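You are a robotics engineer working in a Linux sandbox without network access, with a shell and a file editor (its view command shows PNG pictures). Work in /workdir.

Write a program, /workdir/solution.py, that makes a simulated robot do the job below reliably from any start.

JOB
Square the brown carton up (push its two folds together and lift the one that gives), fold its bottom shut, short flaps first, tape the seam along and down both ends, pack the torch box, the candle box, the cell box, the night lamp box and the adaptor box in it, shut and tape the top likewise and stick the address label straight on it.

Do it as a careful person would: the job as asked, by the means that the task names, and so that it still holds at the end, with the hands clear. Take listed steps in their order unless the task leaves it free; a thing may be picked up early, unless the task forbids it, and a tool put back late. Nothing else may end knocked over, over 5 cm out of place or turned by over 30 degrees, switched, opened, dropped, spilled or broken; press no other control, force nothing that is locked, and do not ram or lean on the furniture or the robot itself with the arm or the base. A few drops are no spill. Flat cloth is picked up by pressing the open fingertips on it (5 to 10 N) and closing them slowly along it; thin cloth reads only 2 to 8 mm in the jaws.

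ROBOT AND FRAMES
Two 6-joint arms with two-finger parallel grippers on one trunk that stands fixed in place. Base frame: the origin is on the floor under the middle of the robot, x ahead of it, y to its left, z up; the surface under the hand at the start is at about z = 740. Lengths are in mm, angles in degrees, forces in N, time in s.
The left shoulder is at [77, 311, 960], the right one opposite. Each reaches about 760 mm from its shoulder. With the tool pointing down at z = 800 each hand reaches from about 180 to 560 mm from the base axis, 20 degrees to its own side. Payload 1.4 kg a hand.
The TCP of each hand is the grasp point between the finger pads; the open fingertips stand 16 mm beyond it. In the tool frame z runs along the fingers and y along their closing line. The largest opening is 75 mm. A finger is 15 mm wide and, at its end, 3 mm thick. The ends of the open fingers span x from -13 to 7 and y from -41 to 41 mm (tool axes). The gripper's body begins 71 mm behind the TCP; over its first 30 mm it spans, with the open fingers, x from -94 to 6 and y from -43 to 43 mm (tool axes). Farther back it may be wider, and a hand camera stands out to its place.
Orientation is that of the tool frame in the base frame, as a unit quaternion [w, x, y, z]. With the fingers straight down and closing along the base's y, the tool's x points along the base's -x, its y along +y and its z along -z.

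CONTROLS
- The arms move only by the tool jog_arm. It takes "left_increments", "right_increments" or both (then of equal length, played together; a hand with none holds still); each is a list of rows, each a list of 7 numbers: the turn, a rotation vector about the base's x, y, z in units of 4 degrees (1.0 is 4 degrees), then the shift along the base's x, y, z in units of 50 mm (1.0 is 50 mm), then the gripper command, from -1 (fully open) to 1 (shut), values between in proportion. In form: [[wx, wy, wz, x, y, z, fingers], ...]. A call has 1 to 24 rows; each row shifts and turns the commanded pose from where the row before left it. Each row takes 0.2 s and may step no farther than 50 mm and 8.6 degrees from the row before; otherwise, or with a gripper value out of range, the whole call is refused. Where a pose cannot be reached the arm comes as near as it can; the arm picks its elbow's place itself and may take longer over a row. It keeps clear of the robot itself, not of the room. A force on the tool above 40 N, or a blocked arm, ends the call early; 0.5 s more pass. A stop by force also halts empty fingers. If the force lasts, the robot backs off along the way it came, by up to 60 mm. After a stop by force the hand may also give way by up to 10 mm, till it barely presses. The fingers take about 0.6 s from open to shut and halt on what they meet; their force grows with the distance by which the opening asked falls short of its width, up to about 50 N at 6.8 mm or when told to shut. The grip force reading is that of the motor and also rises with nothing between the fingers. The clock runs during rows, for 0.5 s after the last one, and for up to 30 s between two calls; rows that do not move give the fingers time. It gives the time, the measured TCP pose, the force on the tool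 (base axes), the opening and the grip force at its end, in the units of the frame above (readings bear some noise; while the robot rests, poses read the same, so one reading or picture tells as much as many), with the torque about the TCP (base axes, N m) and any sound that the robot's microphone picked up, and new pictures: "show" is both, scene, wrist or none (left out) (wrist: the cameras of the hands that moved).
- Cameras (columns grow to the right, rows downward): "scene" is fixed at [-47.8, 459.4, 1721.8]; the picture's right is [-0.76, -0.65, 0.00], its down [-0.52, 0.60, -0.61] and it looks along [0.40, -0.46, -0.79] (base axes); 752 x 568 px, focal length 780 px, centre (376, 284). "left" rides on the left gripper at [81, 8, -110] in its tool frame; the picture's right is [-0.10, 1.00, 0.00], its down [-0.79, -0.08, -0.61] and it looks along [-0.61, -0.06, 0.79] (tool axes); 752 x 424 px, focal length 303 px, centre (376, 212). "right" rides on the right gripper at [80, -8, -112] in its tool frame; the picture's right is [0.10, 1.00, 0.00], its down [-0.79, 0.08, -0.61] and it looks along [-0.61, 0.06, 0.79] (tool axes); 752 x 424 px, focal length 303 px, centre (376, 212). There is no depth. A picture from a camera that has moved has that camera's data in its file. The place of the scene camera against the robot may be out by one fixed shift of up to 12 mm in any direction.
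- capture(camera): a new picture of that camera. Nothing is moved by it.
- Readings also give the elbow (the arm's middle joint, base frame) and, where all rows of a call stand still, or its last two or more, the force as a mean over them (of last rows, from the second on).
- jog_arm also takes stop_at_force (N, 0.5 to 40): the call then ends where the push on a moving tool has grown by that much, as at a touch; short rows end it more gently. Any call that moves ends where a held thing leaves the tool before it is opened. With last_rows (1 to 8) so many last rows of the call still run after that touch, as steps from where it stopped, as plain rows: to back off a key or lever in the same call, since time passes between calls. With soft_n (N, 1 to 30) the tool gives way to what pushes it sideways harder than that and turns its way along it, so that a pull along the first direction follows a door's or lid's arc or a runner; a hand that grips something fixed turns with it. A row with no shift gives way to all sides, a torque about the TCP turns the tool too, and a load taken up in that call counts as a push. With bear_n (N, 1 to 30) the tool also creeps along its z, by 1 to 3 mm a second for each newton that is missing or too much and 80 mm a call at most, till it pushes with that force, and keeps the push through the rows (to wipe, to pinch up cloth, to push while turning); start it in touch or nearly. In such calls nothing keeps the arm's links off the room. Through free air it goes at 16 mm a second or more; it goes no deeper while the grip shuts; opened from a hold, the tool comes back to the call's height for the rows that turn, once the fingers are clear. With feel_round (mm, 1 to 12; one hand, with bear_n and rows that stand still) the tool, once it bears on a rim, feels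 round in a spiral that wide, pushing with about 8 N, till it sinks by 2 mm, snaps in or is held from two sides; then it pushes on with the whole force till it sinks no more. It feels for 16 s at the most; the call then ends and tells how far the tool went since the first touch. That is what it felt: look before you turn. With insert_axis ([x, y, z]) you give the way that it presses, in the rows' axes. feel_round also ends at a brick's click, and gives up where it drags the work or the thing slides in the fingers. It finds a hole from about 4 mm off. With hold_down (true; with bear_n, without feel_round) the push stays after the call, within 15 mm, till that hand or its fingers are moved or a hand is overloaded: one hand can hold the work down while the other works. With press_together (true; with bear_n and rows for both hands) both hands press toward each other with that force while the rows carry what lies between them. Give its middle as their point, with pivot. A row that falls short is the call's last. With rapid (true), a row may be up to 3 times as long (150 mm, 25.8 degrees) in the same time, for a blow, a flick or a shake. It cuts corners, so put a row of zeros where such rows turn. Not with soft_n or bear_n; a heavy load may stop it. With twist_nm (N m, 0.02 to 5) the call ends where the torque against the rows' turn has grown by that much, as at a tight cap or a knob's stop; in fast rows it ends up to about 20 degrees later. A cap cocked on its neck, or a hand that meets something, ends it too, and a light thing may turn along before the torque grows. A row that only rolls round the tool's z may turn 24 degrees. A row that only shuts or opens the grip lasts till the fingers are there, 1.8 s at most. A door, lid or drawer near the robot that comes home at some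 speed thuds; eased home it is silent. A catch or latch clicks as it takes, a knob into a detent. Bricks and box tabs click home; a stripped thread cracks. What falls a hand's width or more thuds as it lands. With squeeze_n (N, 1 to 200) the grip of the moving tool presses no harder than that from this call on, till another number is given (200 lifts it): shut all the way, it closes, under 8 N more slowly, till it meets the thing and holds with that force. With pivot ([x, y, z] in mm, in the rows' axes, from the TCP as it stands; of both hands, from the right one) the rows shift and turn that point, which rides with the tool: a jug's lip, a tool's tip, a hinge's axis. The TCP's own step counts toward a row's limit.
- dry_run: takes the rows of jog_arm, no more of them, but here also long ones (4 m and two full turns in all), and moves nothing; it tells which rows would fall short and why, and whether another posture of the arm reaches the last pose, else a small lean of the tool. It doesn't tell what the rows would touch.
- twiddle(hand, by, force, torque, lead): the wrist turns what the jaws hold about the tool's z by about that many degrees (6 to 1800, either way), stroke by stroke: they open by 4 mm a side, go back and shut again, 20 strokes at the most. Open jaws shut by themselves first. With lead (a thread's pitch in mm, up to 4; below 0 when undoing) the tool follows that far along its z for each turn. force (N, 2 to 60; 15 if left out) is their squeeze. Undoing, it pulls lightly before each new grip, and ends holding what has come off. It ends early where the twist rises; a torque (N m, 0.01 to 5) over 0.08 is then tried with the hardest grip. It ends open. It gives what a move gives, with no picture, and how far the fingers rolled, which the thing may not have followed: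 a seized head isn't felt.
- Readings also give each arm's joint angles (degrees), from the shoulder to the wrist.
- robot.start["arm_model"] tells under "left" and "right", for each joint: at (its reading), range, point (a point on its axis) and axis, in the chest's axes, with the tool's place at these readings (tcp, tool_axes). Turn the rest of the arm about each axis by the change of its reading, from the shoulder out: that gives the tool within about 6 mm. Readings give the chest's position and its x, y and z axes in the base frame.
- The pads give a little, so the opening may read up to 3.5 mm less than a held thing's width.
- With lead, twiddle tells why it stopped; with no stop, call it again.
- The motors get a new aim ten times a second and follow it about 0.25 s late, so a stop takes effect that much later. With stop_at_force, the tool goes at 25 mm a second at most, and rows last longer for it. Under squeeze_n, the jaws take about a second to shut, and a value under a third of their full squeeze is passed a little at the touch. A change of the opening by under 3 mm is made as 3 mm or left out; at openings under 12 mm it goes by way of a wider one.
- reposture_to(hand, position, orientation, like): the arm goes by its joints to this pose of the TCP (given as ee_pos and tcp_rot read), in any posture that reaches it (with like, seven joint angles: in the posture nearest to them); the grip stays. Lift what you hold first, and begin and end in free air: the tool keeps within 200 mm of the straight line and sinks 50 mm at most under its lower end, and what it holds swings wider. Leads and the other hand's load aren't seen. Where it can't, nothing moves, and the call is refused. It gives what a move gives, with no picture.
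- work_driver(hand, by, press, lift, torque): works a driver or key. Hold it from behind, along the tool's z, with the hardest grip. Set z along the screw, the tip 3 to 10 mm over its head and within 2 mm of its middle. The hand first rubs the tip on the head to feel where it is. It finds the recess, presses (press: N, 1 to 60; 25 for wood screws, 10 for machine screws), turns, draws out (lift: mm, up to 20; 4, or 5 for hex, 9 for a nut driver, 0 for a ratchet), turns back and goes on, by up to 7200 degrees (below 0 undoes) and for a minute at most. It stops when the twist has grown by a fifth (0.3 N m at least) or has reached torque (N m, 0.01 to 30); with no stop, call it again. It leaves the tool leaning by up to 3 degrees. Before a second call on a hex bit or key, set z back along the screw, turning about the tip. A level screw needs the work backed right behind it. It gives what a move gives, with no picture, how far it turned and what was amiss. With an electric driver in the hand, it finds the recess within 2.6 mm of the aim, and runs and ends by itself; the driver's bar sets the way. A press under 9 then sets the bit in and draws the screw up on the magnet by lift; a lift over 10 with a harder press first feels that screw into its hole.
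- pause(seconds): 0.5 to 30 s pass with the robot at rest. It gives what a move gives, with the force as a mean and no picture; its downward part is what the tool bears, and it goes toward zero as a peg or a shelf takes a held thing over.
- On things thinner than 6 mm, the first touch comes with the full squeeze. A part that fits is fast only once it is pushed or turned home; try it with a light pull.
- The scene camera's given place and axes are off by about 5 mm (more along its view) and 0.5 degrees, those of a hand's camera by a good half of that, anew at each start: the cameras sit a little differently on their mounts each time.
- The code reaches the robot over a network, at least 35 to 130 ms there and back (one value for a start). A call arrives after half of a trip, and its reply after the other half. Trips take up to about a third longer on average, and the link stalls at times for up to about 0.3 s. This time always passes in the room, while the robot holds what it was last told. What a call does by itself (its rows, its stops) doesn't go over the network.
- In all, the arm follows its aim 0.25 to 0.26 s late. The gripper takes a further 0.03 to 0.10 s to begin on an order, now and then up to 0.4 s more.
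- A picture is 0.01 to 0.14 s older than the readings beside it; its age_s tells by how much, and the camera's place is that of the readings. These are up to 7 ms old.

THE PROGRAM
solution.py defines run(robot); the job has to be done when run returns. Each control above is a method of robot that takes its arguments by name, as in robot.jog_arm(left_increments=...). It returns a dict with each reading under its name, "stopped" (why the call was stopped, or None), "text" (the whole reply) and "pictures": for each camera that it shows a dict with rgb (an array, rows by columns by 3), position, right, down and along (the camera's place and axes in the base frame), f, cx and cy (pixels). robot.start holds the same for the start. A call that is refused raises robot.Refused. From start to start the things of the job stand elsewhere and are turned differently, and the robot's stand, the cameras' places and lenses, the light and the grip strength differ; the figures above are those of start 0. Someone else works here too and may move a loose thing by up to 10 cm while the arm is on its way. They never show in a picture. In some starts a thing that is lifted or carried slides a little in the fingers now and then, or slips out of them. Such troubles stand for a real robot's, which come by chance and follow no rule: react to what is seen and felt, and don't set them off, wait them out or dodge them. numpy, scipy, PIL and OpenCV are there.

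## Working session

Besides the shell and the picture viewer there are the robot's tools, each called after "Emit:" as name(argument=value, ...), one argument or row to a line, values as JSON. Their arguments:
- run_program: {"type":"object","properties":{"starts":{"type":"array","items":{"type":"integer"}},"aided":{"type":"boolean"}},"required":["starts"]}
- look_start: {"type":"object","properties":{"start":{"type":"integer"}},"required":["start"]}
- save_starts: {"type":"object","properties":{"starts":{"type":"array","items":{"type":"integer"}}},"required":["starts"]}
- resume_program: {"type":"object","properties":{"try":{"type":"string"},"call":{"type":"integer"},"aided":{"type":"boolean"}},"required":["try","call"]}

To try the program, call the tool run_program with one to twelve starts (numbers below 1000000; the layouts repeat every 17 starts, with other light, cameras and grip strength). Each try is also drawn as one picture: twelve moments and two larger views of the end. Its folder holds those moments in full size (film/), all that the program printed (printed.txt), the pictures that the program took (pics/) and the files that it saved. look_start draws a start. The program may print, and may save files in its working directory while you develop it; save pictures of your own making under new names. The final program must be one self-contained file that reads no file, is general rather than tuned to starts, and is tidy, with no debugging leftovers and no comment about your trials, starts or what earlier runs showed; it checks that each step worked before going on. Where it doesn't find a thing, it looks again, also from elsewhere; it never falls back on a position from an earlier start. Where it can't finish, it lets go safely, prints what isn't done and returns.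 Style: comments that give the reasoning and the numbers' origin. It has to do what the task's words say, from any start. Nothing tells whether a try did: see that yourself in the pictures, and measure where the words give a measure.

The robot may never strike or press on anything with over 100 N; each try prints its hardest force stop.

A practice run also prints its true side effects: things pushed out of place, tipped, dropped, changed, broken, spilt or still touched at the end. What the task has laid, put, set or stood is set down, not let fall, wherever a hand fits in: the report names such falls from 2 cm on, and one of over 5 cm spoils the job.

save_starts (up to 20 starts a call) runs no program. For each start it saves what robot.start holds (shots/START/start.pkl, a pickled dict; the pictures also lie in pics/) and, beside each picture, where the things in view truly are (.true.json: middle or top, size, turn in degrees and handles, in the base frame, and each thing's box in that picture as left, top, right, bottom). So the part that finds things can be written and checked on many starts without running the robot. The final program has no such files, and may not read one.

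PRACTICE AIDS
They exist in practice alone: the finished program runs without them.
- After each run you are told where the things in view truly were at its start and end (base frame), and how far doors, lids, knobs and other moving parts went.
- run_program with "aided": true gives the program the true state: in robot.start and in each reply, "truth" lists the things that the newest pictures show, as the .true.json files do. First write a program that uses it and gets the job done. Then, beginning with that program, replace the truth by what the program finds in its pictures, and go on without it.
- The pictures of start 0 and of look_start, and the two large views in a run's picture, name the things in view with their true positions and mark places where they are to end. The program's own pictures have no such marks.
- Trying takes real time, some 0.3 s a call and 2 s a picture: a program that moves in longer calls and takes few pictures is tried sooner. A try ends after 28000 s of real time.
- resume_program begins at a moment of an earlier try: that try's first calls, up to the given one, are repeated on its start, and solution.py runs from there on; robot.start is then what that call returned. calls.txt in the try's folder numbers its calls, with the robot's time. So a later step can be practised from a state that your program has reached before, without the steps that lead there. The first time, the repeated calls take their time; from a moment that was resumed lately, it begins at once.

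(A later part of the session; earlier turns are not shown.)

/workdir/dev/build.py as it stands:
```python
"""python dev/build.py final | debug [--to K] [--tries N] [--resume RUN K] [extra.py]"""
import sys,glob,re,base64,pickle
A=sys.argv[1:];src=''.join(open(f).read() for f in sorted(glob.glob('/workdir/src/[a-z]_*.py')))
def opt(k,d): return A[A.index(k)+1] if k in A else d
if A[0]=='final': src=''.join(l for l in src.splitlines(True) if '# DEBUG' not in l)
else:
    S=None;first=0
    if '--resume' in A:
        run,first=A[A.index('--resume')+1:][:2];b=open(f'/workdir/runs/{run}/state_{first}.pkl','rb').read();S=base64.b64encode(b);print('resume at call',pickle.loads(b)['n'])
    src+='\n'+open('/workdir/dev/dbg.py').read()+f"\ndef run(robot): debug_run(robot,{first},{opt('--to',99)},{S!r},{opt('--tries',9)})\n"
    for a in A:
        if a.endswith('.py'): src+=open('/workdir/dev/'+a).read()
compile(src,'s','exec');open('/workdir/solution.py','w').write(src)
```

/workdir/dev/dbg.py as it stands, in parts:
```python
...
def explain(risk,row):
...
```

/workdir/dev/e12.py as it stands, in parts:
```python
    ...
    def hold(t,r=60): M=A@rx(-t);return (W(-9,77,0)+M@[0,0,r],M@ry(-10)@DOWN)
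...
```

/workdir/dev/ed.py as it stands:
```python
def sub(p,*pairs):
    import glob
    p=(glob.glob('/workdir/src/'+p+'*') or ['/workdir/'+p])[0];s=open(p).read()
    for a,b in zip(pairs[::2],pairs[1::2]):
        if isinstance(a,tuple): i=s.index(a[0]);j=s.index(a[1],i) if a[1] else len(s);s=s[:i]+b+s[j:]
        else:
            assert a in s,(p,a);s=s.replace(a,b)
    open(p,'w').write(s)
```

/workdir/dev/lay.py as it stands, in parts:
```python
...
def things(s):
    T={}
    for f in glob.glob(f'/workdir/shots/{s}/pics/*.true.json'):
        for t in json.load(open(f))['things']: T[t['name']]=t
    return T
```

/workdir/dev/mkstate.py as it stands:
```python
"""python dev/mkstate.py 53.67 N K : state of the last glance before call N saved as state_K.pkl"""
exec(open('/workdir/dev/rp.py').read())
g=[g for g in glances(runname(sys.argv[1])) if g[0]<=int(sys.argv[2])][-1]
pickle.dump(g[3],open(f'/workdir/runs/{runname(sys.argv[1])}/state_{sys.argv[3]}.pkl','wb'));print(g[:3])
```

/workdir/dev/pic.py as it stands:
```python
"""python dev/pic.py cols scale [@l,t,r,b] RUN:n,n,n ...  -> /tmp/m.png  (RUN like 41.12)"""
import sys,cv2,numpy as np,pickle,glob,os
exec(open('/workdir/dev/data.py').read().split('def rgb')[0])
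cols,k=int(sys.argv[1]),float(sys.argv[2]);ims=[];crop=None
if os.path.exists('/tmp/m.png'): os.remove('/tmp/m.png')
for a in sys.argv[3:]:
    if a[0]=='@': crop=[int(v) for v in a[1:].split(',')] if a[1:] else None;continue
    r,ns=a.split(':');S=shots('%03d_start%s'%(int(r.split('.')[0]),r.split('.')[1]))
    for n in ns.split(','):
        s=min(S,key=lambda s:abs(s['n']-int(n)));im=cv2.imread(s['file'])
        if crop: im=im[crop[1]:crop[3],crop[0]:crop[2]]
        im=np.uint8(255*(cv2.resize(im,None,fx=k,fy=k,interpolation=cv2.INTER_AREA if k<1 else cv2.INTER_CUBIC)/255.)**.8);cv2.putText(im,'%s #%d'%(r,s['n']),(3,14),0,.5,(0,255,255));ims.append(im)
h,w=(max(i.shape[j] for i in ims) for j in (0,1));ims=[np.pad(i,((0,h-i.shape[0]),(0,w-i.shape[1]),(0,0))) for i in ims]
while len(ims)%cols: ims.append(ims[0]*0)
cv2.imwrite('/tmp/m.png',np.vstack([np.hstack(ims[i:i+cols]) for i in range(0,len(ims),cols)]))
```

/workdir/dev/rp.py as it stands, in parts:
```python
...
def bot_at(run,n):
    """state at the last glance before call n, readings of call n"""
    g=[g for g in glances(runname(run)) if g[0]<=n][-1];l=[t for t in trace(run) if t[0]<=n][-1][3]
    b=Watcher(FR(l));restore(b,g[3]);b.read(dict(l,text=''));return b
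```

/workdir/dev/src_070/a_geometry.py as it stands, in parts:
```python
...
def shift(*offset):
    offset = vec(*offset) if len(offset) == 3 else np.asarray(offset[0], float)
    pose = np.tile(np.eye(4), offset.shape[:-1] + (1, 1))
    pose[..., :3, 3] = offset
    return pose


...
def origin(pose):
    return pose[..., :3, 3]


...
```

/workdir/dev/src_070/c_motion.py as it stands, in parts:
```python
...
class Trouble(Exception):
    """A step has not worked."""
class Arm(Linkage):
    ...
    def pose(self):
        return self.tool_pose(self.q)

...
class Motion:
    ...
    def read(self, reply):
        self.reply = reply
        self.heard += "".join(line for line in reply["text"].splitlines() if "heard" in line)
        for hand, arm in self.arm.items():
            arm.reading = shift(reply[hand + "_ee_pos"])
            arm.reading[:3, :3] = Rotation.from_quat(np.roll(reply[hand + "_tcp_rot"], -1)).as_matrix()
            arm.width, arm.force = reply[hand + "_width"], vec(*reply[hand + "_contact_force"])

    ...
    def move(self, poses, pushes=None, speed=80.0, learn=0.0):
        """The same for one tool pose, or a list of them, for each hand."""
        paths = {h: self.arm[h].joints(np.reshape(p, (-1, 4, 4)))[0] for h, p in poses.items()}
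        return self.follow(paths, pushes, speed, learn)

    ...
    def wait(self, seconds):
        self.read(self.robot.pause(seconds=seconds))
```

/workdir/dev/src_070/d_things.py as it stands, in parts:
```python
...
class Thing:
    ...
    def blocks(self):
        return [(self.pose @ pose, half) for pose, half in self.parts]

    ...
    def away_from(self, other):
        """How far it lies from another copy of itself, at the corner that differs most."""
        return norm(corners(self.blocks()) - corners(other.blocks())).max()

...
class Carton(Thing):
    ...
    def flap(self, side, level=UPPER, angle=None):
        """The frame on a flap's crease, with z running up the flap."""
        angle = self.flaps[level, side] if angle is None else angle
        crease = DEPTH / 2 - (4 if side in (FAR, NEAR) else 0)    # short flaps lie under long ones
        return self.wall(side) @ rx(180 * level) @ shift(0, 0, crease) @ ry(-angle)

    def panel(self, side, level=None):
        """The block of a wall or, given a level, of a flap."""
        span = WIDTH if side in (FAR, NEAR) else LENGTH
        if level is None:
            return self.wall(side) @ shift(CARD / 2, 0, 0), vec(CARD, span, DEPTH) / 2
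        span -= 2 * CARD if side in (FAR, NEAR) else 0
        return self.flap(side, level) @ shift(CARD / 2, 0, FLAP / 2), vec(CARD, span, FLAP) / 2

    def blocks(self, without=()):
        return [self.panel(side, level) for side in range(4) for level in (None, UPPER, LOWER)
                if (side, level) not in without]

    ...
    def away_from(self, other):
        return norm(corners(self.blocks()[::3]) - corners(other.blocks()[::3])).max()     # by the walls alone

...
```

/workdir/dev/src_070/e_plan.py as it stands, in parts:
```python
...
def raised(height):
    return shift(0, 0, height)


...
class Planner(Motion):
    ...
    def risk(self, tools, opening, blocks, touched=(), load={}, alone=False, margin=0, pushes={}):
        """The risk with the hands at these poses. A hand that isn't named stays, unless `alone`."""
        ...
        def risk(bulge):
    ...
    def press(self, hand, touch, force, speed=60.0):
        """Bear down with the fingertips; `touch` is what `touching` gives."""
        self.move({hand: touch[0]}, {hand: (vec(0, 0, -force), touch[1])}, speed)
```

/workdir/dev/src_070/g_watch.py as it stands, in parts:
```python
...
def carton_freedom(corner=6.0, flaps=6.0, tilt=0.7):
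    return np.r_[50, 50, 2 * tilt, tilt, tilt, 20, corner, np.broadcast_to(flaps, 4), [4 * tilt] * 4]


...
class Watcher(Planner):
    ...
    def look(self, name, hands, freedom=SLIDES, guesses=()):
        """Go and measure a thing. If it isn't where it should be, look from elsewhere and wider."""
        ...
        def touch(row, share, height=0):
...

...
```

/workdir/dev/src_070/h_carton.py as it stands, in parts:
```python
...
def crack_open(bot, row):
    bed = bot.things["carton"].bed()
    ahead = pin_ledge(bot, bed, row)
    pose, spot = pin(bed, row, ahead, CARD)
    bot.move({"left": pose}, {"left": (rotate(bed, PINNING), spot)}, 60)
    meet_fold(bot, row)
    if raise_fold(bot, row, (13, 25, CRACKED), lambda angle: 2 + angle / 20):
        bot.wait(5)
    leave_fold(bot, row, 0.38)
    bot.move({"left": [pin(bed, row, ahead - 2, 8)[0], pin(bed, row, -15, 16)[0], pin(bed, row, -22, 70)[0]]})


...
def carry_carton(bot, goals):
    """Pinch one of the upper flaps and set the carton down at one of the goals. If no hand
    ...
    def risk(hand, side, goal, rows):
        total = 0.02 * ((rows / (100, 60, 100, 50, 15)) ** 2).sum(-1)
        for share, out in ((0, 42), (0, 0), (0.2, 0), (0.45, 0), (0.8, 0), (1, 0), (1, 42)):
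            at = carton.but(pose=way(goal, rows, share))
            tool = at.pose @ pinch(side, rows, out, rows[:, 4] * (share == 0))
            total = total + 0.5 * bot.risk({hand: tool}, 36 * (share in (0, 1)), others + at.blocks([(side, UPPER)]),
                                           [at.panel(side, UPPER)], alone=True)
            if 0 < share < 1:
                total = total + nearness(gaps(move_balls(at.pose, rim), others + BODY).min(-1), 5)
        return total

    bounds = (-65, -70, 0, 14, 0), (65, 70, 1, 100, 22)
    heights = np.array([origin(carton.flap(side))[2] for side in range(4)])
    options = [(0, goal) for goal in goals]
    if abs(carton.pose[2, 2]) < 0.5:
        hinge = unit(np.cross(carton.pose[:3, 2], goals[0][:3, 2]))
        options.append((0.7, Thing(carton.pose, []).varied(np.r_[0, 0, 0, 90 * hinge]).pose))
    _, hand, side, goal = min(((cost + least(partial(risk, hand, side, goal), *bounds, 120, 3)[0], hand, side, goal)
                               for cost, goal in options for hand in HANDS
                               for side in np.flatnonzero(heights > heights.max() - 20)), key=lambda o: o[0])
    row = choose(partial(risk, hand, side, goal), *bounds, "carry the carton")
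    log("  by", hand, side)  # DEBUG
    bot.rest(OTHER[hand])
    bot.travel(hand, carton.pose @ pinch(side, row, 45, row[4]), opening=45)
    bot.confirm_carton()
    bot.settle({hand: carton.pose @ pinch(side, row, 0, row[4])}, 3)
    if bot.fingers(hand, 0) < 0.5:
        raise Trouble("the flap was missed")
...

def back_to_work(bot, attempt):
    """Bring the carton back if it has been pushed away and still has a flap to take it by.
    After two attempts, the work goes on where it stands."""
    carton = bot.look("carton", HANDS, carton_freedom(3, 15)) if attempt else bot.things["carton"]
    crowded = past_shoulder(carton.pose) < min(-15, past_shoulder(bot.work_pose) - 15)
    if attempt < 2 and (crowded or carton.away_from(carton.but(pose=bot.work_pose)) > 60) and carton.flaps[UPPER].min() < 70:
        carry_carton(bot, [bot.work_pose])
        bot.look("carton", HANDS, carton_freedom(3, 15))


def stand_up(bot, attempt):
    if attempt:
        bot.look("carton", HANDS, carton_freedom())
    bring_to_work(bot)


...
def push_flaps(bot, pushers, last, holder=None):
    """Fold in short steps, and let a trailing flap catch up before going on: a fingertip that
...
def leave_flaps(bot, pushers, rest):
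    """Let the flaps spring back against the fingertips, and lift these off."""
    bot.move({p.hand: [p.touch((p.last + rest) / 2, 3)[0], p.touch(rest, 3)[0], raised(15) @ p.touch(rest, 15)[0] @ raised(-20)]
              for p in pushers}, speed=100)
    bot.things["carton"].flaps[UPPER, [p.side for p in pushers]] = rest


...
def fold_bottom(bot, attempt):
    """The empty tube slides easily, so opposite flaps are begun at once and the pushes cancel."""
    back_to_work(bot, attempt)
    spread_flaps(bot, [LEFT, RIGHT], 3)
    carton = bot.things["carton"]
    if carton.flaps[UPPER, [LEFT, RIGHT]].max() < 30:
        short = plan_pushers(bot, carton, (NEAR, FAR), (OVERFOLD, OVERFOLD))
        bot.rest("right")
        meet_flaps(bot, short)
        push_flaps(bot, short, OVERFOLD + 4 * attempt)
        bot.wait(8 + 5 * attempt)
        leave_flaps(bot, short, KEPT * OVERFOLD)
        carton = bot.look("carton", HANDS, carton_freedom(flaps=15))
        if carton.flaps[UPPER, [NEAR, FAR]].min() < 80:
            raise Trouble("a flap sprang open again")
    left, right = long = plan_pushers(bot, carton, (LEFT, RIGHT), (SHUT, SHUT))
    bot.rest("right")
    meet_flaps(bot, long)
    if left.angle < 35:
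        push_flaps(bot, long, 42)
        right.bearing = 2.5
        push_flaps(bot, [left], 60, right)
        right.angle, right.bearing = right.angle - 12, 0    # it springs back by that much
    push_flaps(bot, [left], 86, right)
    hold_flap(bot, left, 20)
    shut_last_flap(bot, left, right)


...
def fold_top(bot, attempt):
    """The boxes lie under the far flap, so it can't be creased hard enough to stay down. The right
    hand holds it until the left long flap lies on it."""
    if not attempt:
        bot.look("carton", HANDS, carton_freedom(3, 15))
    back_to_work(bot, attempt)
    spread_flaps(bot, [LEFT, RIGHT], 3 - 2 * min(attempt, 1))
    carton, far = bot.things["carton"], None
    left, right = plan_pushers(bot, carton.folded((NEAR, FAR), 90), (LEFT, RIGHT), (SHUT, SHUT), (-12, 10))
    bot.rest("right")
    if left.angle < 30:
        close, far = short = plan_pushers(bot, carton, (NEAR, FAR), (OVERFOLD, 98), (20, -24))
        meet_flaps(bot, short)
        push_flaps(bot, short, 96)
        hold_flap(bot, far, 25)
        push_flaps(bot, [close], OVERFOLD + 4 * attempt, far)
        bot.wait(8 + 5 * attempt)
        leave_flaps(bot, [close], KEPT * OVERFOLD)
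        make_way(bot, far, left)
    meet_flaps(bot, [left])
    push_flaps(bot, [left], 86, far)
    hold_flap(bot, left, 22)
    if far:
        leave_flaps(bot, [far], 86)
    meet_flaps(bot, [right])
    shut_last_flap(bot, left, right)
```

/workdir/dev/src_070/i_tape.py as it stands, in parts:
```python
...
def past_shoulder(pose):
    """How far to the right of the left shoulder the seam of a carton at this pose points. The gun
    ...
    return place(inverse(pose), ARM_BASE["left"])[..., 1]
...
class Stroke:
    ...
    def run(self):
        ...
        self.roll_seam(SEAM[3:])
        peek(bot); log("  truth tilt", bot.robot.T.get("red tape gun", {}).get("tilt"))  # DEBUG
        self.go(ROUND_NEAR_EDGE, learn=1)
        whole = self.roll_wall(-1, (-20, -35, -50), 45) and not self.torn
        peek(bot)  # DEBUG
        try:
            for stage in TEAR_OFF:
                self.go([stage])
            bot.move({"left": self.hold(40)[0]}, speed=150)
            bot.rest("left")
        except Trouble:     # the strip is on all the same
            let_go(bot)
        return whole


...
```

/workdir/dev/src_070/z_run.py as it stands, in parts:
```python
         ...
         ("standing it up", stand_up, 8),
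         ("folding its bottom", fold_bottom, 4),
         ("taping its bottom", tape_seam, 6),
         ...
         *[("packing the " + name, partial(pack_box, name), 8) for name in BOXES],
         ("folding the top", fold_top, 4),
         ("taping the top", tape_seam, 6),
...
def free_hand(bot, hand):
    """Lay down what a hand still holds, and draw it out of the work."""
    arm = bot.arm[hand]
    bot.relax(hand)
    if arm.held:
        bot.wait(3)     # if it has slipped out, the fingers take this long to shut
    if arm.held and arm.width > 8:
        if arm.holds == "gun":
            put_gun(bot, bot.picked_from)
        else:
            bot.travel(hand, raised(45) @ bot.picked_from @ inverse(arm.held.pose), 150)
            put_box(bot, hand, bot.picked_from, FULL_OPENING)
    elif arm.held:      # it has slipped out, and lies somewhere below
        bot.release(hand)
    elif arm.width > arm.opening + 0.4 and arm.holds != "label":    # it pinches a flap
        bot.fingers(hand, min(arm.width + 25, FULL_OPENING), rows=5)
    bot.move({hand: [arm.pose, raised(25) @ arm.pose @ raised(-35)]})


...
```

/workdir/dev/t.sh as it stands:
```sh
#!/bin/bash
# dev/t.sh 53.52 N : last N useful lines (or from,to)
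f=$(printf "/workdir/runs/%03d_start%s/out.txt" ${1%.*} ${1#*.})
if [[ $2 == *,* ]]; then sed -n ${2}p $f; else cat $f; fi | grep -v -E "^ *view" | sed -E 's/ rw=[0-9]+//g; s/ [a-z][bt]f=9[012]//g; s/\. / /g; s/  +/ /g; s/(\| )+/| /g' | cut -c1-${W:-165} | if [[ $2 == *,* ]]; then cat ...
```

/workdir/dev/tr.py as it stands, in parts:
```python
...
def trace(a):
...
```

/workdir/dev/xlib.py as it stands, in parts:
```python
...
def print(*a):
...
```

```bash
cd /workdir; export OMP_NUM_THREADS=1 OPENBLAS_NUM_THREADS=1; python - <<'E'
exec(open('/workdir/dev/ed.py').read())
sub('e_', '''        self.move({hand: touch[0]}, {hand: (vec(0, 0, -force), touch[1])}, speed)
''','''        self.move({hand: touch[0]}, {hand: (vec(0, 0, -force), touch[1])}, speed)

    def lift_off(self, poses, speed=80.0):
        """Take the fingertips off card. Pressed in while shut, they can nip its face; so they open."""
        for arm in [self.arm[hand] for hand in poses if not self.arm[hand].holds]:
            arm.opening = max(arm.opening, 9.0)
        self.move(poses, speed=speed)
''')
sub('h_','''    bot.move({p.hand: [p.touch((p.last + rest) / 2, 3)[0], p.touch(rest, 3)[0], raised(15) @ p.touch(rest, 15)[0] @ raised(-20)]
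              for p in pushers}, speed=100)''','''    bot.lift_off({p.hand: [p.touch((p.last + rest) / 2, 3)[0], p.touch(rest, 3)[0],
                           raised(15) @ p.touch(rest, 15)[0] @ raised(-20)] for p in pushers}, 100)''',
'''    bot.move({"left": [pin(bed, row, ahead - 2, 8)[0],''','''    bot.lift_off({"left": [pin(bed, row, ahead - 2, 8)[0],''',
'''            total = total + 0.5 * bot.risk({hand: tool}, 36 * (share in (0, 1)), others + at.blocks([(side, UPPER)]),
                                           [at.panel(side, UPPER)], alone=True)''',
'''            touched = [(side, UPPER)] + [((side + 2) % 4, UPPER)] * (share == 1)    # as the fingers open
            total = total + 0.5 * bot.risk({hand: tool}, 36 * (share in (0, 1)), others + at.blocks(touched),
                                           [at.panel(*flap) for flap in touched], alone=True)''',
'''    heights = np.array([origin(carton.flap(side))[2] for side in range(4)])
''','''    # The tube hangs from its highest flap. Once that is folded, any flap that stands ajar will do.
    ajar = carton.flaps[UPPER] < 70
    heights = ajar * [origin(carton.flap(side))[2] for side in range(4)]
    sides = np.flatnonzero((heights > heights.max() - 20) | ajar & (carton.flaps[UPPER] > 30))
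''',
'''                               for cost, goal in options for hand in HANDS
                               for side in np.flatnonzero(heights > heights.max() - 20)), key=lambda o: o[0])''',
'''                               for cost, goal in options for hand in HANDS for side in sides), key=lambda o: o[0])''',
('def back_to_work','def stand_up'),'''def back_to_work(bot, attempt):
    """Bring the carton back if it has been pushed away or over, and still has a flap to take it by.
    After two attempts, the work goes on wherever it stands."""
    carton = bot.look("carton", HANDS, carton_freedom(3, 15)) if attempt else bot.things["carton"]
    for _ in range(2):
        crowded = past_shoulder(carton.pose) < min(-15, past_shoulder(bot.work_pose) - 15)
        astray = attempt < 2 and (crowded or carton.away_from(carton.but(pose=bot.work_pose)) > 60)
        if (astray or carton.pose[2, 2] < 0.5) and carton.flaps[UPPER].min() < 70:
            carry_carton(bot, [bot.work_pose])
            carton = bot.look("carton", HANDS, carton_freedom(3, 15))
    if carton.pose[2, 2] < 0.5:
        raise Trouble("the carton lies on its side")


''',
'push_flaps(bot, short, OVERFOLD + 4 * attempt)','push_flaps(bot, short, OVERFOLD + 4 * min(attempt, 3))',
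'push_flaps(bot, [close], OVERFOLD + 4 * attempt, far)','push_flaps(bot, [close], OVERFOLD + 4 * min(attempt, 3), far)',
'bot.wait(8 + 5 * attempt)','bot.wait(8 + 5 * min(attempt, 3))')
sub('i_','bot.move({"left": self.hold(40)[0]}, speed=150)','bot.lift_off({"left": self.hold(40)[0]}, 150)')
sub('z_','    bot.move({hand: [arm.pose, raised(25)','    bot.lift_off({hand: [arm.pose, raised(25)','fold_bottom, 4)','fold_bottom, 6)','fold_top, 4)','fold_top, 6)')
E
cat dev/rp.py; cat > /tmp/t.py <<'E'
exec(open('/workdir/dev/rp.py').read())
bot=bot_at('70.123',447)
class Stop(Exception): pass
def rest(*a): raise Stop
bot.rest=rest
try: carry_carton(bot,[bot.work_pose])
except Stop: pass
E
python /tmp/t.py
```

```text
"""helpers: bot_at('52.41',step) -> bot with that step's state; goto(bot,run,n) sets readings of call n"""
import sys;_A=sys.argv;sys.argv=['x'];__name__='x';exec(open('/workdir/dev/gl.py').read());exec(open('/workdir/dev/tr.py').read());sys.argv=_A
np.set_printoptions(precision=1,suppress=True,linewidth=200)
def bot_at(run,n):
    """state at the last glance before call n, readings of call n"""
    g=[g for g in glances(runname(run)) if g[0]<=n][-1];l=[t for t in trace(run) if t[0]<=n][-1][3]
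    b=Watcher(FR(l));restore(b,g[3]);b.read(dict(l,text=''));return bTraceback (most recent call last):
  File "/tmp/t.py", line 6, in <module>
    try: carry_carton(bot,[bot.work_pose])
         ~~~~~~~~~~~~^^^^^^^^^^^^^^^^^^^^^
  File "/workdir/src/h_carton.py", line 342, in carry_carton
    row = choose(partial(risk, hand, side, goal), *bounds, "carry the carton")
  File "/workdir/src/e_plan.py", line 47, in choose
    raise Trouble("no room to " + what)
x.Trouble: no room to carry the carton
```

```bash
cd /workdir; export OMP_NUM_THREADS=1 OPENBLAS_NUM_THREADS=1; cat > /tmp/t.py <<'E'
exec(open('/workdir/dev/rp.py').read())
def log(*a): print(*a)
bot=bot_at('70.123',447)
c=bot.things['carton'];print(c.pose,c.flaps,bot.work_pose)
class Stop(Exception): pass
def rest(*a): raise Stop
bot.rest=rest
_l=least
def least(risk,*a):
    v=_l(risk,*a); print(risk.args[:2],origin(risk.args[2]),v); explain(risk,v[1]); return v
try: carry_carton(bot,[bot.work_pose])
except (Stop,Trouble): pass
E
python /tmp/t.py | cut -c1-260
```

```text
[[  0.5  -0.   -0.9 506.8]
 [ -0.9   0.   -0.5  26.3]
 [  0.    1.   -0.  810.2]
 [  0.    0.    0.    1. ]] [[90.9 48.9 93.  69.4]
 [ 0.3  2.2 -0.4 -4.1]] [[  0.8   0.6   0.  445.7]
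 [ -0.6   0.8   0.    9.2]
 [  0.    0.    1.  866.1]
 [  0.    0.    0.    1. ]]
('left', np.int64(1)) [445.7   9.2 866.1] (np.float64(1453.040080653137), array([-65. , -68.5,   0.9,  18.4,  20.6]))
('left', np.int64(3)) [445.7   9.2 866.1] (np.float64(78.82398930194728), array([-65. ,  64.7,   0. ,  66.6,   9.1]))
('right', np.int64(1)) [445.7   9.2 866.1] (np.float64(5350918066.835401), array([65. , 68.6,  0.6, 21.2, 22. ]))
('right', np.int64(3)) [445.7   9.2 866.1] (np.float64(333145493921.5394), array([65. , 70. ,  0.6, 20.2, 10.1]))
('left', np.int64(1)) [506.8  26.3 810.2] (np.float64(1510.1491968661062), array([-65. , -70. ,   0.8,  47.2,  19.2]))
('left', np.int64(3)) [506.8  26.3 810.2] (np.float64(78.82971154469986), array([-63.1,  64.9,   0.5,  46.9,  11.7]))
('right', np.int64(1)) [506.8  26.3 810.2] (np.float64(8886999626.789759), array([64.2, 63.6,  0.5, 94.6, 21.8]))
('right', np.int64(3)) [506.8  26.3 810.2] (np.float64(5797603472213795.0), array([-65. , -70. ,   0. ,  14. ,   4.3]))
('left', np.int64(3)) [445.7   9.2 866.1] (np.float64(76.53003639512822), array([-64.4,  64.7,   0. ,  64.9,  10.3]))
('left', np.int64(3)) [445.7   9.2 866.1] (np.float64(75.74487572872823), array([-63. ,  64.8,   0.1,  80.1,  10.6]))
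('left', np.int64(3)) [445.7   9.2 866.1] (np.float64(75.697911324783), array([-63.2,  64.8,   0.2,  19.9,  10.5]))
  plan carry the carton [-63.2  64.8   0.2  19.9  10.5] risk 75.70
```

```bash
cd /workdir; export OMP_NUM_THREADS=1 OPENBLAS_NUM_THREADS=1; cat > /tmp/t.py <<'E'
exec(open('/workdir/dev/rp.py').read())
def log(*a): print(*a)
bot=bot_at('70.123',455)
c=bot.things['carton'];print(c.flaps)
class Stop(Exception): pass
def rest(*a): raise Stop
bot.rest=rest
_l=least
def ex(risk,row):
    g=globals();old=g['nearness'];o=[]
    def spy(gap,scale):
        v=old(gap,scale);n=sys._getframe(1).f_code.co_name
        if np.max(v)>.22: o.append(f"{n}{scale}:{np.min(gap):.0f}")
        if n=='risk' and scale==3: o.append('|')
        return v
    g['nearness']=spy;risk(row[None]);g['nearness']=old;print('     why',*o)
def least(risk,*a):
    v=_l(risk,*a); print(risk.args[:2],origin(risk.args[2]),v); ex(risk,v[1]); return v
try: carry_carton(bot,[bot.work_pose])
except (Stop,Trouble): pass
print(FINGER)
E
python /tmp/t.py | cut -c1-260
```

```text
[[90.9 48.7 93.  50.3]
 [-0.6  2.   1.9 -3.9]]
('left', np.int64(1)) [445.7   9.2 866.1] (np.float64(1048.4640433822206), array([-65. , -65.2,   0.7,  29.8,  22. ]))
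     why risk3:-17 | <genexpr>2:-5 <genexpr>4:-17 <genexpr>7:-9 risk4:6 refusal2:-11 risk3:-15 | <genexpr>2:-2 <genexpr>4:-12 refusal2:-9 risk3:-10 | <genexpr>4:-23 refusal2:-4 | <genexpr>4:-23 | <genexpr>4:-23 | <genexpr>4:-23 | <genexpr>4:-18
('left', np.int64(3)) [445.7   9.2 866.1] (np.float64(0.29510564254470456), array([-58.4,  20.8,   0.3,  37.2,  21.9]))
     why | | | | | | |
('right', np.int64(1)) [445.7   9.2 866.1] (np.float64(19818517798.702446), array([65. , 65.9,  0.8, 63.6, 22. ]))
     why risk3:-52 | <genexpr>2:-2 <genexpr>4:-15 <genexpr>7:-35 refusal2:-49 risk3:-41 | <genexpr>2:-2 <genexpr>4:-32 <genexpr>7:-21 refusal2:-38 risk3:-33 | <genexpr>2:0 <genexpr>4:-33 refusal2:-30 risk3:2 | <genexpr>2:0 <genexpr>4:-33 risk3:-4 | <genexpr>2:
('right', np.int64(3)) [445.7   9.2 866.1] (np.float64(206884417.28613684), array([65. , 70. ,  0.9, 20.8, 20.9]))
     why | <genexpr>2:-3 <genexpr>4:-18 <genexpr>7:-22 | <genexpr>2:-3 <genexpr>4:-31 <genexpr>7:-23 | <genexpr>2:1 <genexpr>4:-33 <genexpr>7:-27 risk3:-8 | <genexpr>2:1 <genexpr>4:-33 <genexpr>7:-31 refusal2:-0 risk3:-25 | <genexpr>2:1 <genexpr>4:-33 <genexpr
('left', np.int64(1)) [505.3  24.2 816.8] (np.float64(1186.9770187473573), array([-65. , -70. ,   0.8,  44. ,  20.4]))
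     why risk3:-17 | <genexpr>4:-22 <genexpr>7:-4 refusal2:-10 risk3:-14 | <genexpr>2:-4 <genexpr>4:-10 <genexpr>7:1 refusal2:-8 risk3:-5 | <genexpr>4:-23 refusal2:-1 | <genexpr>4:-23 | <genexpr>4:-23 | <genexpr>4:-23 | <genexpr>4:-23
('left', np.int64(3)) [505.3  24.2 816.8] (np.float64(2.4840226708810684), array([-62.3,  44.7,   0.3,  41. ,  19.4]))
     why | | <genexpr>2:-1 | <genexpr>2:1 | <genexpr>2:1 | <genexpr>2:1 | risk3:4 |
('right', np.int64(1)) [505.3  24.2 816.8] (np.float64(22198141367.925785), array([65. , 62.9,  1. , 93.4, 22. ]))
     why risk3:-52 | <genexpr>2:-1 <genexpr>4:-11 <genexpr>7:-31 refusal2:-49 risk3:-42 | <genexpr>2:-3 <genexpr>4:-30 <genexpr>7:-23 refusal2:-39 risk3:-26 | <genexpr>2:-0 <genexpr>4:-32 refusal2:-23 | <genexpr>2:-0 <genexpr>4:-32 | <genexpr>2:-0 <genexpr>4:-
('right', np.int64(3)) [505.3  24.2 816.8] (np.float64(9973044746037.43), array([-65. , -70. ,   0.4,  54.6,  11.9]))
     why | <genexpr>2:-8 <genexpr>4:-19 <genexpr>7:-32 | <genexpr>4:-32 <genexpr>7:-29 | <genexpr>2:1 <genexpr>4:-33 <genexpr>7:-38 risk3:4 | <genexpr>2:1 <genexpr>4:-33 <genexpr>7:-39 risk3:-63 | <genexpr>2:-4 <genexpr>4:-16 <genexpr>7:-35 refusal2:-36 risk3:
('left', np.int64(3)) [445.7   9.2 866.1] (np.float64(0.2814097547888537), array([-23.3,  22. ,   0. ,  14. ,  22. ]))
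     why | | | | | | |
  plan carry the carton [-23.3  22.    0.   14.   22. ] risk 0.28
  by left 3
[[  4.5   1.   13.5   2.5]
 [ -0.2   1.   13.5   2.5]
 [ -5.    1.   13.5   2.5]
 [  4.    1.5   7.    3. ]
 [ -3.    1.5   7.    3. ]
 [-10.    1.5   7.    3. ]
 [  3.5   2.    0.    3.5]
 [ -2.7   2.    0.    3.5]
 [ -8.8   2.    0.    3.5]
 [-15.    2.    0.    3.5]
 [  3.    3.   -8.    4. ]
 [ -5.    3.   -8.    4. ]
 [-13.    3.   -8.    4. ]
 [-21.    3.   -8.    4. ]
 [  1.5   4.5 -18.    5.5]
 [ -8.7   4.5 -18.    5.5]
 [-18.8   4.5 -18.    5.5]
 [-29.    4.5 -18.    5.5]
 [  0.    6.5 -30.    7. ]
 [-13.3   6.5 -30.    7. ]
 [-26.7   6.5 -30.    7. ]
 [-40.    6.5 -30.    7. ]
 [ -2.5   9.  -44.    9.5]
 [-17.4   9.  -44.    9.5]
 [-32.2   9.  -44.    9.5]
 [-47.1   9.  -44.    9.5]
 [-62.    9.  -44.    9.5]
 [ -5.   11.  -60.   12. ]
 [-24.   11.  -60.   12. ]
 [-43.   11.  -60.   12. ]
 [-62.   11.  -60.   12. ]
 [-81.   11.  -60.   12. ]]
```

```bash
cd /workdir; python dev/build.py debug --to 4 --tries 14 --resume 070_start123 3
```

```text
resume at call 437
```

Emit:
resume_program(
  try="070_start123",
  call=437,
  aided=true,
)

```text
start 123: the program ran to its end; ended at 965 s after 127 calls; force stops 0; side effects: parcel gun is still touched; picture: runs/076_start123/film.png
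truly, at the start (base frame, mm): brown carton middle [379.0, 41.0, 742.0], turned -103.0 degrees; torch box middle [344.0, 352.0, 759.0], turned -49.0 degrees; brown carton inside top [335.0, 51.0, 818.0], turned -103.0 degrees; candle box middle [366.0, 217.0, 755.0], turned -7.0 degrees; cell box middle [452.0, 317.0, 752.0], turned 84.0 degrees; night lamp box middle [585.0, 126.0, 760.0], turned -53.0 degrees; adaptor box middle [523.0, 226.0, 760.0], turned -73.0 degrees; address label middle [538.0, -218.0, 815.0], turned -102.0 degrees; brown carton back bottom flap middle [259.0, -86.0, 751.0], turned to 0.0 degrees (shut 90.0, open 0.0); brown carton right bottom flap middle [255.0, -121.0, 744.0], turned to -0.0 degrees (shut 90.0, open 0.0); brown carton back wall middle [346.0, -105.0, 751.0], turned to 178.0 degrees (shut 90.0, open 0.0); brown carton right wall middle [338.0, -139.0, 744.0], turned to 2.0 degrees (shut 90.0, open 0.0); lantern hood middle [405.0, 630.0, 874.0], turned -90.0 degrees; leaking battery middle [325.0, 480.0, 771.0], turned -90.0 degrees; brown carton front bottom flap middle [292.0, 61.0, 742.0], turned to 0.0 degrees (shut 90.0, open 0.0); lantern globe middle [405.0, 630.0, 834.0], turned -90.0 degrees
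truly, at the end (base frame, mm): brown carton middle [497.0, 80.0, 866.0], turned 144.0 degrees; torch box middle [356.0, -149.0, 759.0], turned -6.0 degrees; brown carton inside top [451.0, 18.0, 911.0], turned 144.0 degrees; candle box middle [242.0, -71.0, 755.0], turned -89.0 degrees; cell box middle [237.0, 218.0, 752.0], turned -91.0 degrees; night lamp box middle [278.0, 307.0, 760.0], turned 60.0 degrees; adaptor box middle [234.0, 120.0, 760.0], turned -96.0 degrees; address label middle [538.0, -218.0, 815.0], turned -102.0 degrees; red tape gun middle [324.0, -372.0, 1064.0], turned -152.0 degrees; brown carton right bottom flap middle [388.0, 62.0, 911.0], turned to 93.3 degrees (shut 90.0, open 0.0); brown carton right wall middle [358.0, 86.0, 866.0], turned to 87.4 degrees (shut 90.0, open 0.0); leaking battery middle [325.0, 480.0, 771.0], turned -90.0 degrees; lantern hood middle [405.0, 630.0, 874.0], turned -90.0 degrees; brown carton back wall middle [401.0, -40.0, 866.0], turned to 92.6 degrees (shut 90.0, open 0.0); brown carton back bottom flap middle [423.0, -9.0, 917.0], turned to 90.3 degrees (shut 90.0, open 0.0); brown carton front bottom flap middle [474.0, 50.0, 917.0], turned to 90.4 degrees (shut 90.0, open 0.0)
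truly, parts that move: brown carton back bottom flap turns from 90 (shut) to 0 (open) degrees: 0 at the start, 0 to 90.4 on the way, 90.3 at the end; brown carton right bottom flap turns from 90 (shut) to 0 (open) degrees: -0 at the start, -0 to 93.9 on the way, 93.3 at the end; brown carton back wall turns from 90 (shut) to 0 (open) degrees: 178 at the start, 90.3 to 178 on the way, 92.6 at the end; brown carton right wall turns from 90 (shut) to 0 (open) degrees: 2 at the start, 2 to 89.7 on the way, 87.4 at the end; brown carton front bottom flap turns from 90 (shut) to 0 (open) degrees: 0 at the start, 0 to 90.5 on the way, 90.4 at the end; brown carton left bottom flap turns from 90 (shut) to 0 (open) degrees: 96.1 at the start, 95.3 to 96.1 on the way, 95.3 at the end; brown carton left wall turns from 90 (shut) to 0 (open) degrees: 87.5 at the start, 87.4 to 89.7 on the way, 87.4 at the end; brown carton back top flap turns from 90 (shut) to 0 (open) degrees: 2.2 at the start, -0.9 to 2.2 on the way, 0.5 at the end
```

```bash
cd /workdir; W=170 dev/t.sh 76.123 60
```

```text
== 3 taping its bottom call 437 t=754 cpu=0
 plan carry the carton [-63.2 64.8 0.2 19.9 10.5] risk 75.70
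 why | finger:-6 | finger:-6 | finger:-7 palm:4 | finger:-7 palm:4 | finger:-7 palm:4 | finger:-2 palm:4 |
!! TROUBLE no room to carry the carton
 #438 [562, 66, 866] yaw 137.0 tilt 90 bbf=52 fbf=53 rbf=93
 see #446 carton 0.45 [491 -15 816.] -43.0 c 86.0 [91 93 93 95.] err [-67 -87 26.] | [562, 66, 866] yaw 137.0 tilt 90 bbf=52 fbf=53 lbf=95 lw=90 rbf=93
 see #451 carton 0.96 [511 8 859.] -43.2 c 88.7 [94 52 86 49.] err [ 5 -1 -8.] | [562, 66, 866] yaw 137.0 tilt 90 bbf=52 fbf=53 lbf=95 lw=90 rbf=93
 plan carry the carton [-42 32.4 0.2 23.3 22 ] risk 0.16
 by left 3
 see #456 carton 0.93 [509 7 864.] -43.6 c 89.6 [93 53 88 51.] err [ 3 -1 -3.] | [562, 66, 866] yaw 137.0 tilt 90 bbf=52 fbf=53 lbf=95 lw=90 rbf=93
 see #470 carton 0.94 [451 22 863.] -41.7 c 87.2 [93 52 95 47.] err [ 2 -1 -3.] | [505, 79, 866] yaw 139.0 tilt 90 bbf=50 fbf=53 lbf=95 lw=87 rbf=93
 plan carry the carton [-31.2 27.9 0.4 14.8 18.6] risk 0.07
 by left 3
 see #475 carton 0.93 [449 24 865.] -41.8 c 87.7 [91 54 92 49.] err [-1 2 -2.] | [505, 79, 866] yaw 139.0 tilt 90 bbf=50 fbf=53 lbf=95 lw=87 rbf=93
 see #488 carton 0.92 [449 17 864.] -36.5 c 87.0 [95 53 96 45.] err [ 4 -2 -2.] | [496, 80, 866] yaw 144.0 tilt 90 bbf=48 fbf=53 lbf=95 lw=87 rbf=93
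 see #491 gun 0.96 [ 324 -432 769.] -1.2 err [-4 -1 0.] 0.0 tilt 0
 plan move the gun [ 40.8 20.6 -0.8 240 -503.3 34.3] risk 0.01
 see #494 gun 0.94 [ 322 -431 769.] -1.1 err [-6 0 0.] 0.1 tilt 0
 see #506 gun 0.96 [ 245 -502 769.] 34.5 err [-2 1 -0.] -0.3 tilt 0
 see #509 gun 0.87 [ 245 -502 769.] 34.3 err [-1 1 -0.] -0.5 tilt 0
 see #515 carton 0.92 [448 17 865.] -36.4 c 87.6 [93 53 95 45.] err [ 2 -2 -2.] | [496, 80, 866] yaw 144.0 tilt 90 bbf=48 fbf=53 lbf=95 lw=87 rbf=93
 held gun [-0.6 0.5 -4.4] [-0.3 -2.9 0.1] 9.7
 see #520 gun 0.72 [ 576 -87 1221.] -7.6 err [-2 -5 -1.] 44.6 tilt 89
 see #520 gun 0.65 [ 581 -82 1220.] -40.9 err [ 0 -4 -1.] 11.3 tilt 89
 (150.5, 0, 85) [149.4 -1.3 0.8] -0.4 
 plan hold the carton [-70 0 0 -3.2 30.7 0 ] risk 0.01
 see #525 carton 0.95 [449 17 865.] -36.6 c 86.8 [94 52 96 45.] err [ 4 -2 -2.] | [496, 80, 866] yaw 144.0 tilt 90 bbf=48 fbf=53 lbf=95 lw=87 rbf=93
 hold [-83.4 1.9 -6.6]
 #530 [496, 80, 866] yaw 144.0 tilt 90 lbf=95 lw=87 rbf=93
 (137.5, -47, 85) [138.3 -0.3 -46.9] 0.1 
 (121.5, -47, 85) [120.3 -1.9 -52.5] -0.5 
 (121.5, -26, 85) [120.1 -2.6 -35.6] -0.8 rip
 (121.5, -5, 85) [120.7 -1.1 -14.1] -0.5 rip
 (104, 18, 75) [104.1 1 15.2] 0.0 
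 (104, 12.0, 72) [88.3 3.3 7.5] -0.0 rip
 (80, 12.0, 72) [82.4 -0.6 7.9] -0.2 
 (60, 12.0, 72) [62.2 -1.4 7.8] -0.5 rip
 #539 [496, 80, 866] yaw 144.0 tilt 90 lbf=95 lw=87 rbf=93
 truth tilt 89
 plan hold the carton [-20 55 32.2 0 45 -14.3] risk 0.13
 (20, 12.0, 62) [18.4 -1.1 7.6] -0.6 rip
 (-25, 12.0, 55) [-25.6 -2 7.5] -0.5 rip, rip
 (-60, 12.0, 55) [-59.6 -2.4 7.5] -0.6 rip
 (-85, 12.0, 50) [-85.9 -1.5 7.8] -0.5 rip
 (-103, 12.0, 45) [-101.8 -2.2 7.8] -0.3 rip
 #550 [496, 80, 866] yaw 144.0 tilt 90 lbf=95 lw=87 rbf=93
 truth tilt 89
 (-137.5, -22, 45) [-136 -0.8 -23.1] -0.3 
 (-137.5, -20, 45) [-137.8 -0.9 -23.2] -0.2 
 (-125.5, -20, 45) [-119 -5.9 -17.7] -0.9 rip
 (-125.5, -35, 45) [-119.7 -1.1 -25.8] 0.7 
 (-125.5, -50, 45) [-119.7 0.3 -40 ] 1.0 rip
 #556 [496, 80, 866] yaw 144.0 tilt 90 lbf=95 lw=87 rbf=93
 (-150.5, -45, 56) [-151.9 1.6 -44.6] 0.4 
 (-160.5, 20, 75) [-163.7 3.1 22.9] 0.7 
 (-160.5, 60, 75) [-163.5 3.7 62.6] 0.8 snap
 (-160.5, 100, 75) [-163.2 3.7 105.8] 1.1 
== end call 562 t=961 cpu=29
 #564 [497, 80, 866] yaw 144.0 tilt 90 lbf=95 lw=87 rbf=93
END all done
```

```bash
cd /workdir; python dev/mkstate.py 76.123 488 3; cat > dev/x_topple.py <<'E'
def _topple(bot, attempt):
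    c = bot.look("carton", HANDS, carton_freedom(3, 15))
    carry_carton(bot, [shift(40, 30, 0) @ c.pose @ rz(-20) @ rx(90)])
    bot.things["carton"] = c
    bot.rest("left")
    bot.look("carton", HANDS, carton_freedom(3, 15))
STEPS[3] = ("topple", _topple, 2)
STEPS[4] = ("recover", back_to_work, 4)
E
python dev/build.py debug --to 5 --tries 14 --resume 076_start123 3 x_topple.py
```

```text
(485, 'carton', ('left', 'right', 'scene'))
resume at call 485
```

Emit:
resume_program(
  try="076_start123",
  call=485,
  aided=true,
)

```text
start 123: the program ran to its end; ended at 897 s after 30 calls; force stops 1, the hardest at 41 N; side effects: none; picture: runs/077_start123/film.png
truly, at the start (base frame, mm): brown carton middle [379.0, 41.0, 742.0], turned -103.0 degrees; torch box middle [344.0, 352.0, 759.0], turned -49.0 degrees; brown carton inside top [335.0, 51.0, 818.0], turned -103.0 degrees; candle box middle [366.0, 217.0, 755.0], turned -7.0 degrees; cell box middle [452.0, 317.0, 752.0], turned 84.0 degrees; night lamp box middle [585.0, 126.0, 760.0], turned -53.0 degrees; adaptor box middle [523.0, 226.0, 760.0], turned -73.0 degrees; address label middle [538.0, -218.0, 815.0], turned -102.0 degrees; brown carton back bottom flap middle [259.0, -86.0, 751.0], turned to 0.0 degrees (shut 90.0, open 0.0); brown carton right bottom flap middle [255.0, -121.0, 744.0], turned to -0.0 degrees (shut 90.0, open 0.0); brown carton back wall middle [346.0, -105.0, 751.0], turned to 178.0 degrees (shut 90.0, open 0.0); brown carton right wall middle [338.0, -139.0, 744.0], turned to 2.0 degrees (shut 90.0, open 0.0); lantern hood middle [405.0, 630.0, 874.0], turned -90.0 degrees; leaking battery middle [325.0, 480.0, 771.0], turned -90.0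 degrees; brown carton front bottom flap middle [292.0, 61.0, 742.0], turned to 0.0 degrees (shut 90.0, open 0.0); lantern globe middle [405.0, 630.0, 834.0], turned -90.0 degrees
truly, at the end (base frame, mm): brown carton middle [570.0, 161.0, 866.0], turned 150.0 degrees; torch box middle [356.0, -149.0, 759.0], turned -6.0 degrees; brown carton inside top [532.0, 95.0, 911.0], turned 150.0 degrees; candle box middle [242.0, -71.0, 755.0], turned -89.0 degrees; cell box middle [237.0, 218.0, 752.0], turned -91.0 degrees; night lamp box middle [278.0, 307.0, 760.0], turned 60.0 degrees; adaptor box middle [234.0, 120.0, 760.0], turned -96.0 degrees; address label middle [538.0, -218.0, 815.0], turned -102.0 degrees; brown carton right bottom flap middle [465.0, 131.0, 911.0], turned to 93.2 degrees (shut 90.0, open 0.0); brown carton right wall middle [433.0, 152.0, 866.0], turned to 87.8 degrees (shut 90.0, open 0.0); red tape gun middle [425.0, -414.0, 769.0], turned -1.0 degrees; leaking battery middle [325.0, 480.0, 771.0], turned -90.0 degrees; brown carton front bottom flap middle [555.0, 135.0, 940.0], turned to 53.0 degrees (shut 90.0, open 0.0); lantern hood middle [405.0, 630.0, 874.0], turned -90.0 degrees; brown carton right top flap middle [432.0, 152.0, 781.0], turned to -0.9 degrees (shut 90.0, open 0.0); brown carton back bottom flap middle [486.0, 25.0, 954.0], turned to -9.3 degrees (shut 90.0, open 0.0)
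truly, parts that move: brown carton back bottom flap turns from 90 (shut) to 0 (open) degrees: 0 at the start, -48.9 to 52.4 on the way, -9.3 at the end; brown carton right bottom flap turns from 90 (shut) to 0 (open) degrees: -0 at the start, -0 to 93.3 on the way, 93.2 at the end; brown carton back wall turns from 90 (shut) to 0 (open) degrees: 178 at the start, 88.2 to 178 on the way, 92.2 at the end; brown carton right wall turns from 90 (shut) to 0 (open) degrees: 2 at the start, 2 to 91.8 on the way, 87.8 at the end; brown carton front bottom flap turns from 90 (shut) to 0 (open) degrees: 0 at the start, 0 to 68.1 on the way, 53 at the end; brown carton right top flap turns from 90 (shut) to 0 (open) degrees: -0.1 at the start, -2.8 to -0.1 on the way, -0.9 at the end; brown carton left bottom flap turns from 90 (shut) to 0 (open) degrees: 95.3 at the start, 95.2 to 95.3 on the way, 95.2 at the end; brown carton left wall turns from 90 (shut) to 0 (open) degrees: 89.7 at the start, 87.4 to 91.8 on the way, 87.8 at the end
```

```bash
cd /workdir; W=170 dev/t.sh 77.123 60; head -5 runs/076_start123/calls.txt
```

```text
== 3 topple call 485 t=844 cpu=0
 see #490 carton 0.92 [449 17 863.] -36.3 c 86.7 [94 53 95 45.] err [ 4 -2 -3.] | [496, 80, 866] yaw 144.0 tilt 90 bbf=48 fbf=53 lbf=95 lw=87 rbf=93
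 plan carry the carton [-13.1 25.9 0.2 14 13.1] risk 0.04
 by left 3
 see #495 carton 0.94 [446 19 865.] -36.6 c 88.4 [92 53 94 48.] err [-0 1 -2.] | [496, 80, 866] yaw 144.0 tilt 90 bbf=48 fbf=53 lbf=95 lw=87 rbf=93
 >> 500 stopped in row 11 (left hand): the force on the tool passed its limit at 41 N (the readings are from after the stop); the commanded pose is now the measured one
!! TROUBLE stopped in row 11 (left hand): the force on the tool passed its limit at 41 N (the readings are from after the stop); the commanded pose is now the measured on
 #503 [565, 102, 935] yaw 146.0 tilt 119 bbf=-21 btf=-8 fbf=53 lbf=95 lw=87 rbf=93 rtf=-3
 see #511 carton 0.91 [532 95 860.] -30.5 c 87.2 [92 53 93 -8.] err [ 5 0 -6.] | [570, 161, 866] yaw 150.0 tilt 90 bbf=-9 btf=-7 fbf=53 lbf=95 lw=88 rbf=93
 plan carry the carton [-65 -70 0.3 96 0 ] risk 14036.50
 why | joint:-14 palm:-19 refusal2:-11 | joint:-13 palm:-33 refusal2:-10 | joint:4 finger:1 palm:-33 | finger:1 palm:-33 | finger:1 palm:-33 arm:10 | joint:-16 palm:-33 a
!! TROUBLE no room to carry the carton
 #512 [570, 161, 866] yaw 150.0 tilt 90 bbf=-9 btf=-7 fbf=53 lbf=95 lw=88 rbf=93
 #515 [570, 161, 866] yaw 150.0 tilt 90 bbf=-9 btf=-7 fbf=53 lbf=95 lw=88 rbf=93
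END 3 topple: no room to carry the carton
1 0.8 s reposture_to
2 1.7 s reposture_to
3 3.9 s jog_arm
4 6.6 s jog_arm
5 8.9 s jog_arm
```

```bash
cd /workdir; export OMP_NUM_THREADS=1 OPENBLAS_NUM_THREADS=1; python dev/tr.py 77.123 491 505 left; python - <<'E'
import sys; sys.path.insert(0,'/workdir/dev')
from tr import trace
import numpy as np
for n,name,k,l,st in trace('77.123'):
    if n in (499,500): print(n,l['left_joint angles'],l['left_elbow'],np.round(np.array(k.get('left_increments'))*[4,4,4,50,50,50,1]))
E
python dev/pic.py 2 1 77.123:495,503
```

```text
491 travel L 0 d  @ 300 119 1113 F 0 -2 0 w 0.0
492 travel L 16 d 142 -89 -117 @ 438 30 998 F -4 1 -1 w 45.4
496 settle L 3 d -15 -20 -35 @ 426 10 961 F 4 -2 2 w 45.4
497 fingers L 3 d 0 0 0 @ 423 5 970 F 2 -1 2 w 2.5
498 carry_cart L 12 d -26 2 -131 @ 442 -48 945 F -4 -3 22 w 2.8
499 carry_cart L 3 d 7 9 -45 @ 450 -54 929 F -6 -5 27 w 3.4
500 carry_cart L 19 d -73 94 -90 @ 455 -54 943 F -2 3 1 w 2.8
501 anchor L 0 d  @ 452 -55 933 F 0 1 -1 w 2.5
502 anchor L 0 d  @ 452 -55 933 F 0 -2 -2 w 2.5
504 fingers L 5 d 0 0 0 @ 454 -55 936 F 2 -1 -1 w 27.7
505 lift_off L 5 d -36 6 29 @ 421 -50 970 F 3 -3 -1 w 27.7
499 [56.5, 31.8, 0.0, 103.3, -14.4, 132.4, -33.0] [148.2, 166.9, 1183.8] [[  2.  -2.  -1.   3.   2. -15.   1.]
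 [  3.  -3.  -1.   2.   3. -15.   1.]
 [  3.  -3.  -1.   1.   4. -15.   1.]]
500 [56.5, 31.2, 0.0, 104.2, -18.9, 134.1, -35.1] [147.1, 169.1, 1186.0] [[ 1.  1.  0. -3.  4. -6.  1.]
 [ 1.  1.  0. -3.  4. -6.  1.]
 [ 1.  1.  0. -3.  5. -6.  1.]
 [ 1.  1.  0. -3.  5. -6.  1.]
 [ 1.  1.  0. -3.  5. -5.  1.]
 [ 1.  1.  0. -3.  5. -5.  1.]
 [ 1.  1.  0. -4.  5. -5.  1.]
 [ 1.  1.  0. -4.  5. -5.  1.]
 [ 1.  1.  0. -4.  5. -5.  1.]
 [ 1.  1.  0. -4.  5. -5.  1.]
 [ 1.  1.  0. -4.  5. -5.  1.]
 [ 1.  1.  0. -4.  5. -5.  1.]
 [ 1.  1.  0. -4.  5. -4.  1.]
 [ 1.  1.  0. -4.  5. -4.  1.]
 [ 1.  1.  1. -4.  5. -4.  1.]
 [ 1.  1.  1. -4.  5. -4.  1.]
 [ 1.  1.  1. -4.  5. -4.  1.]
 [ 1.  1.  1. -5.  5. -4.  1.]
 [ 1.  1.  1. -5.  5. -3.  1.]]
```

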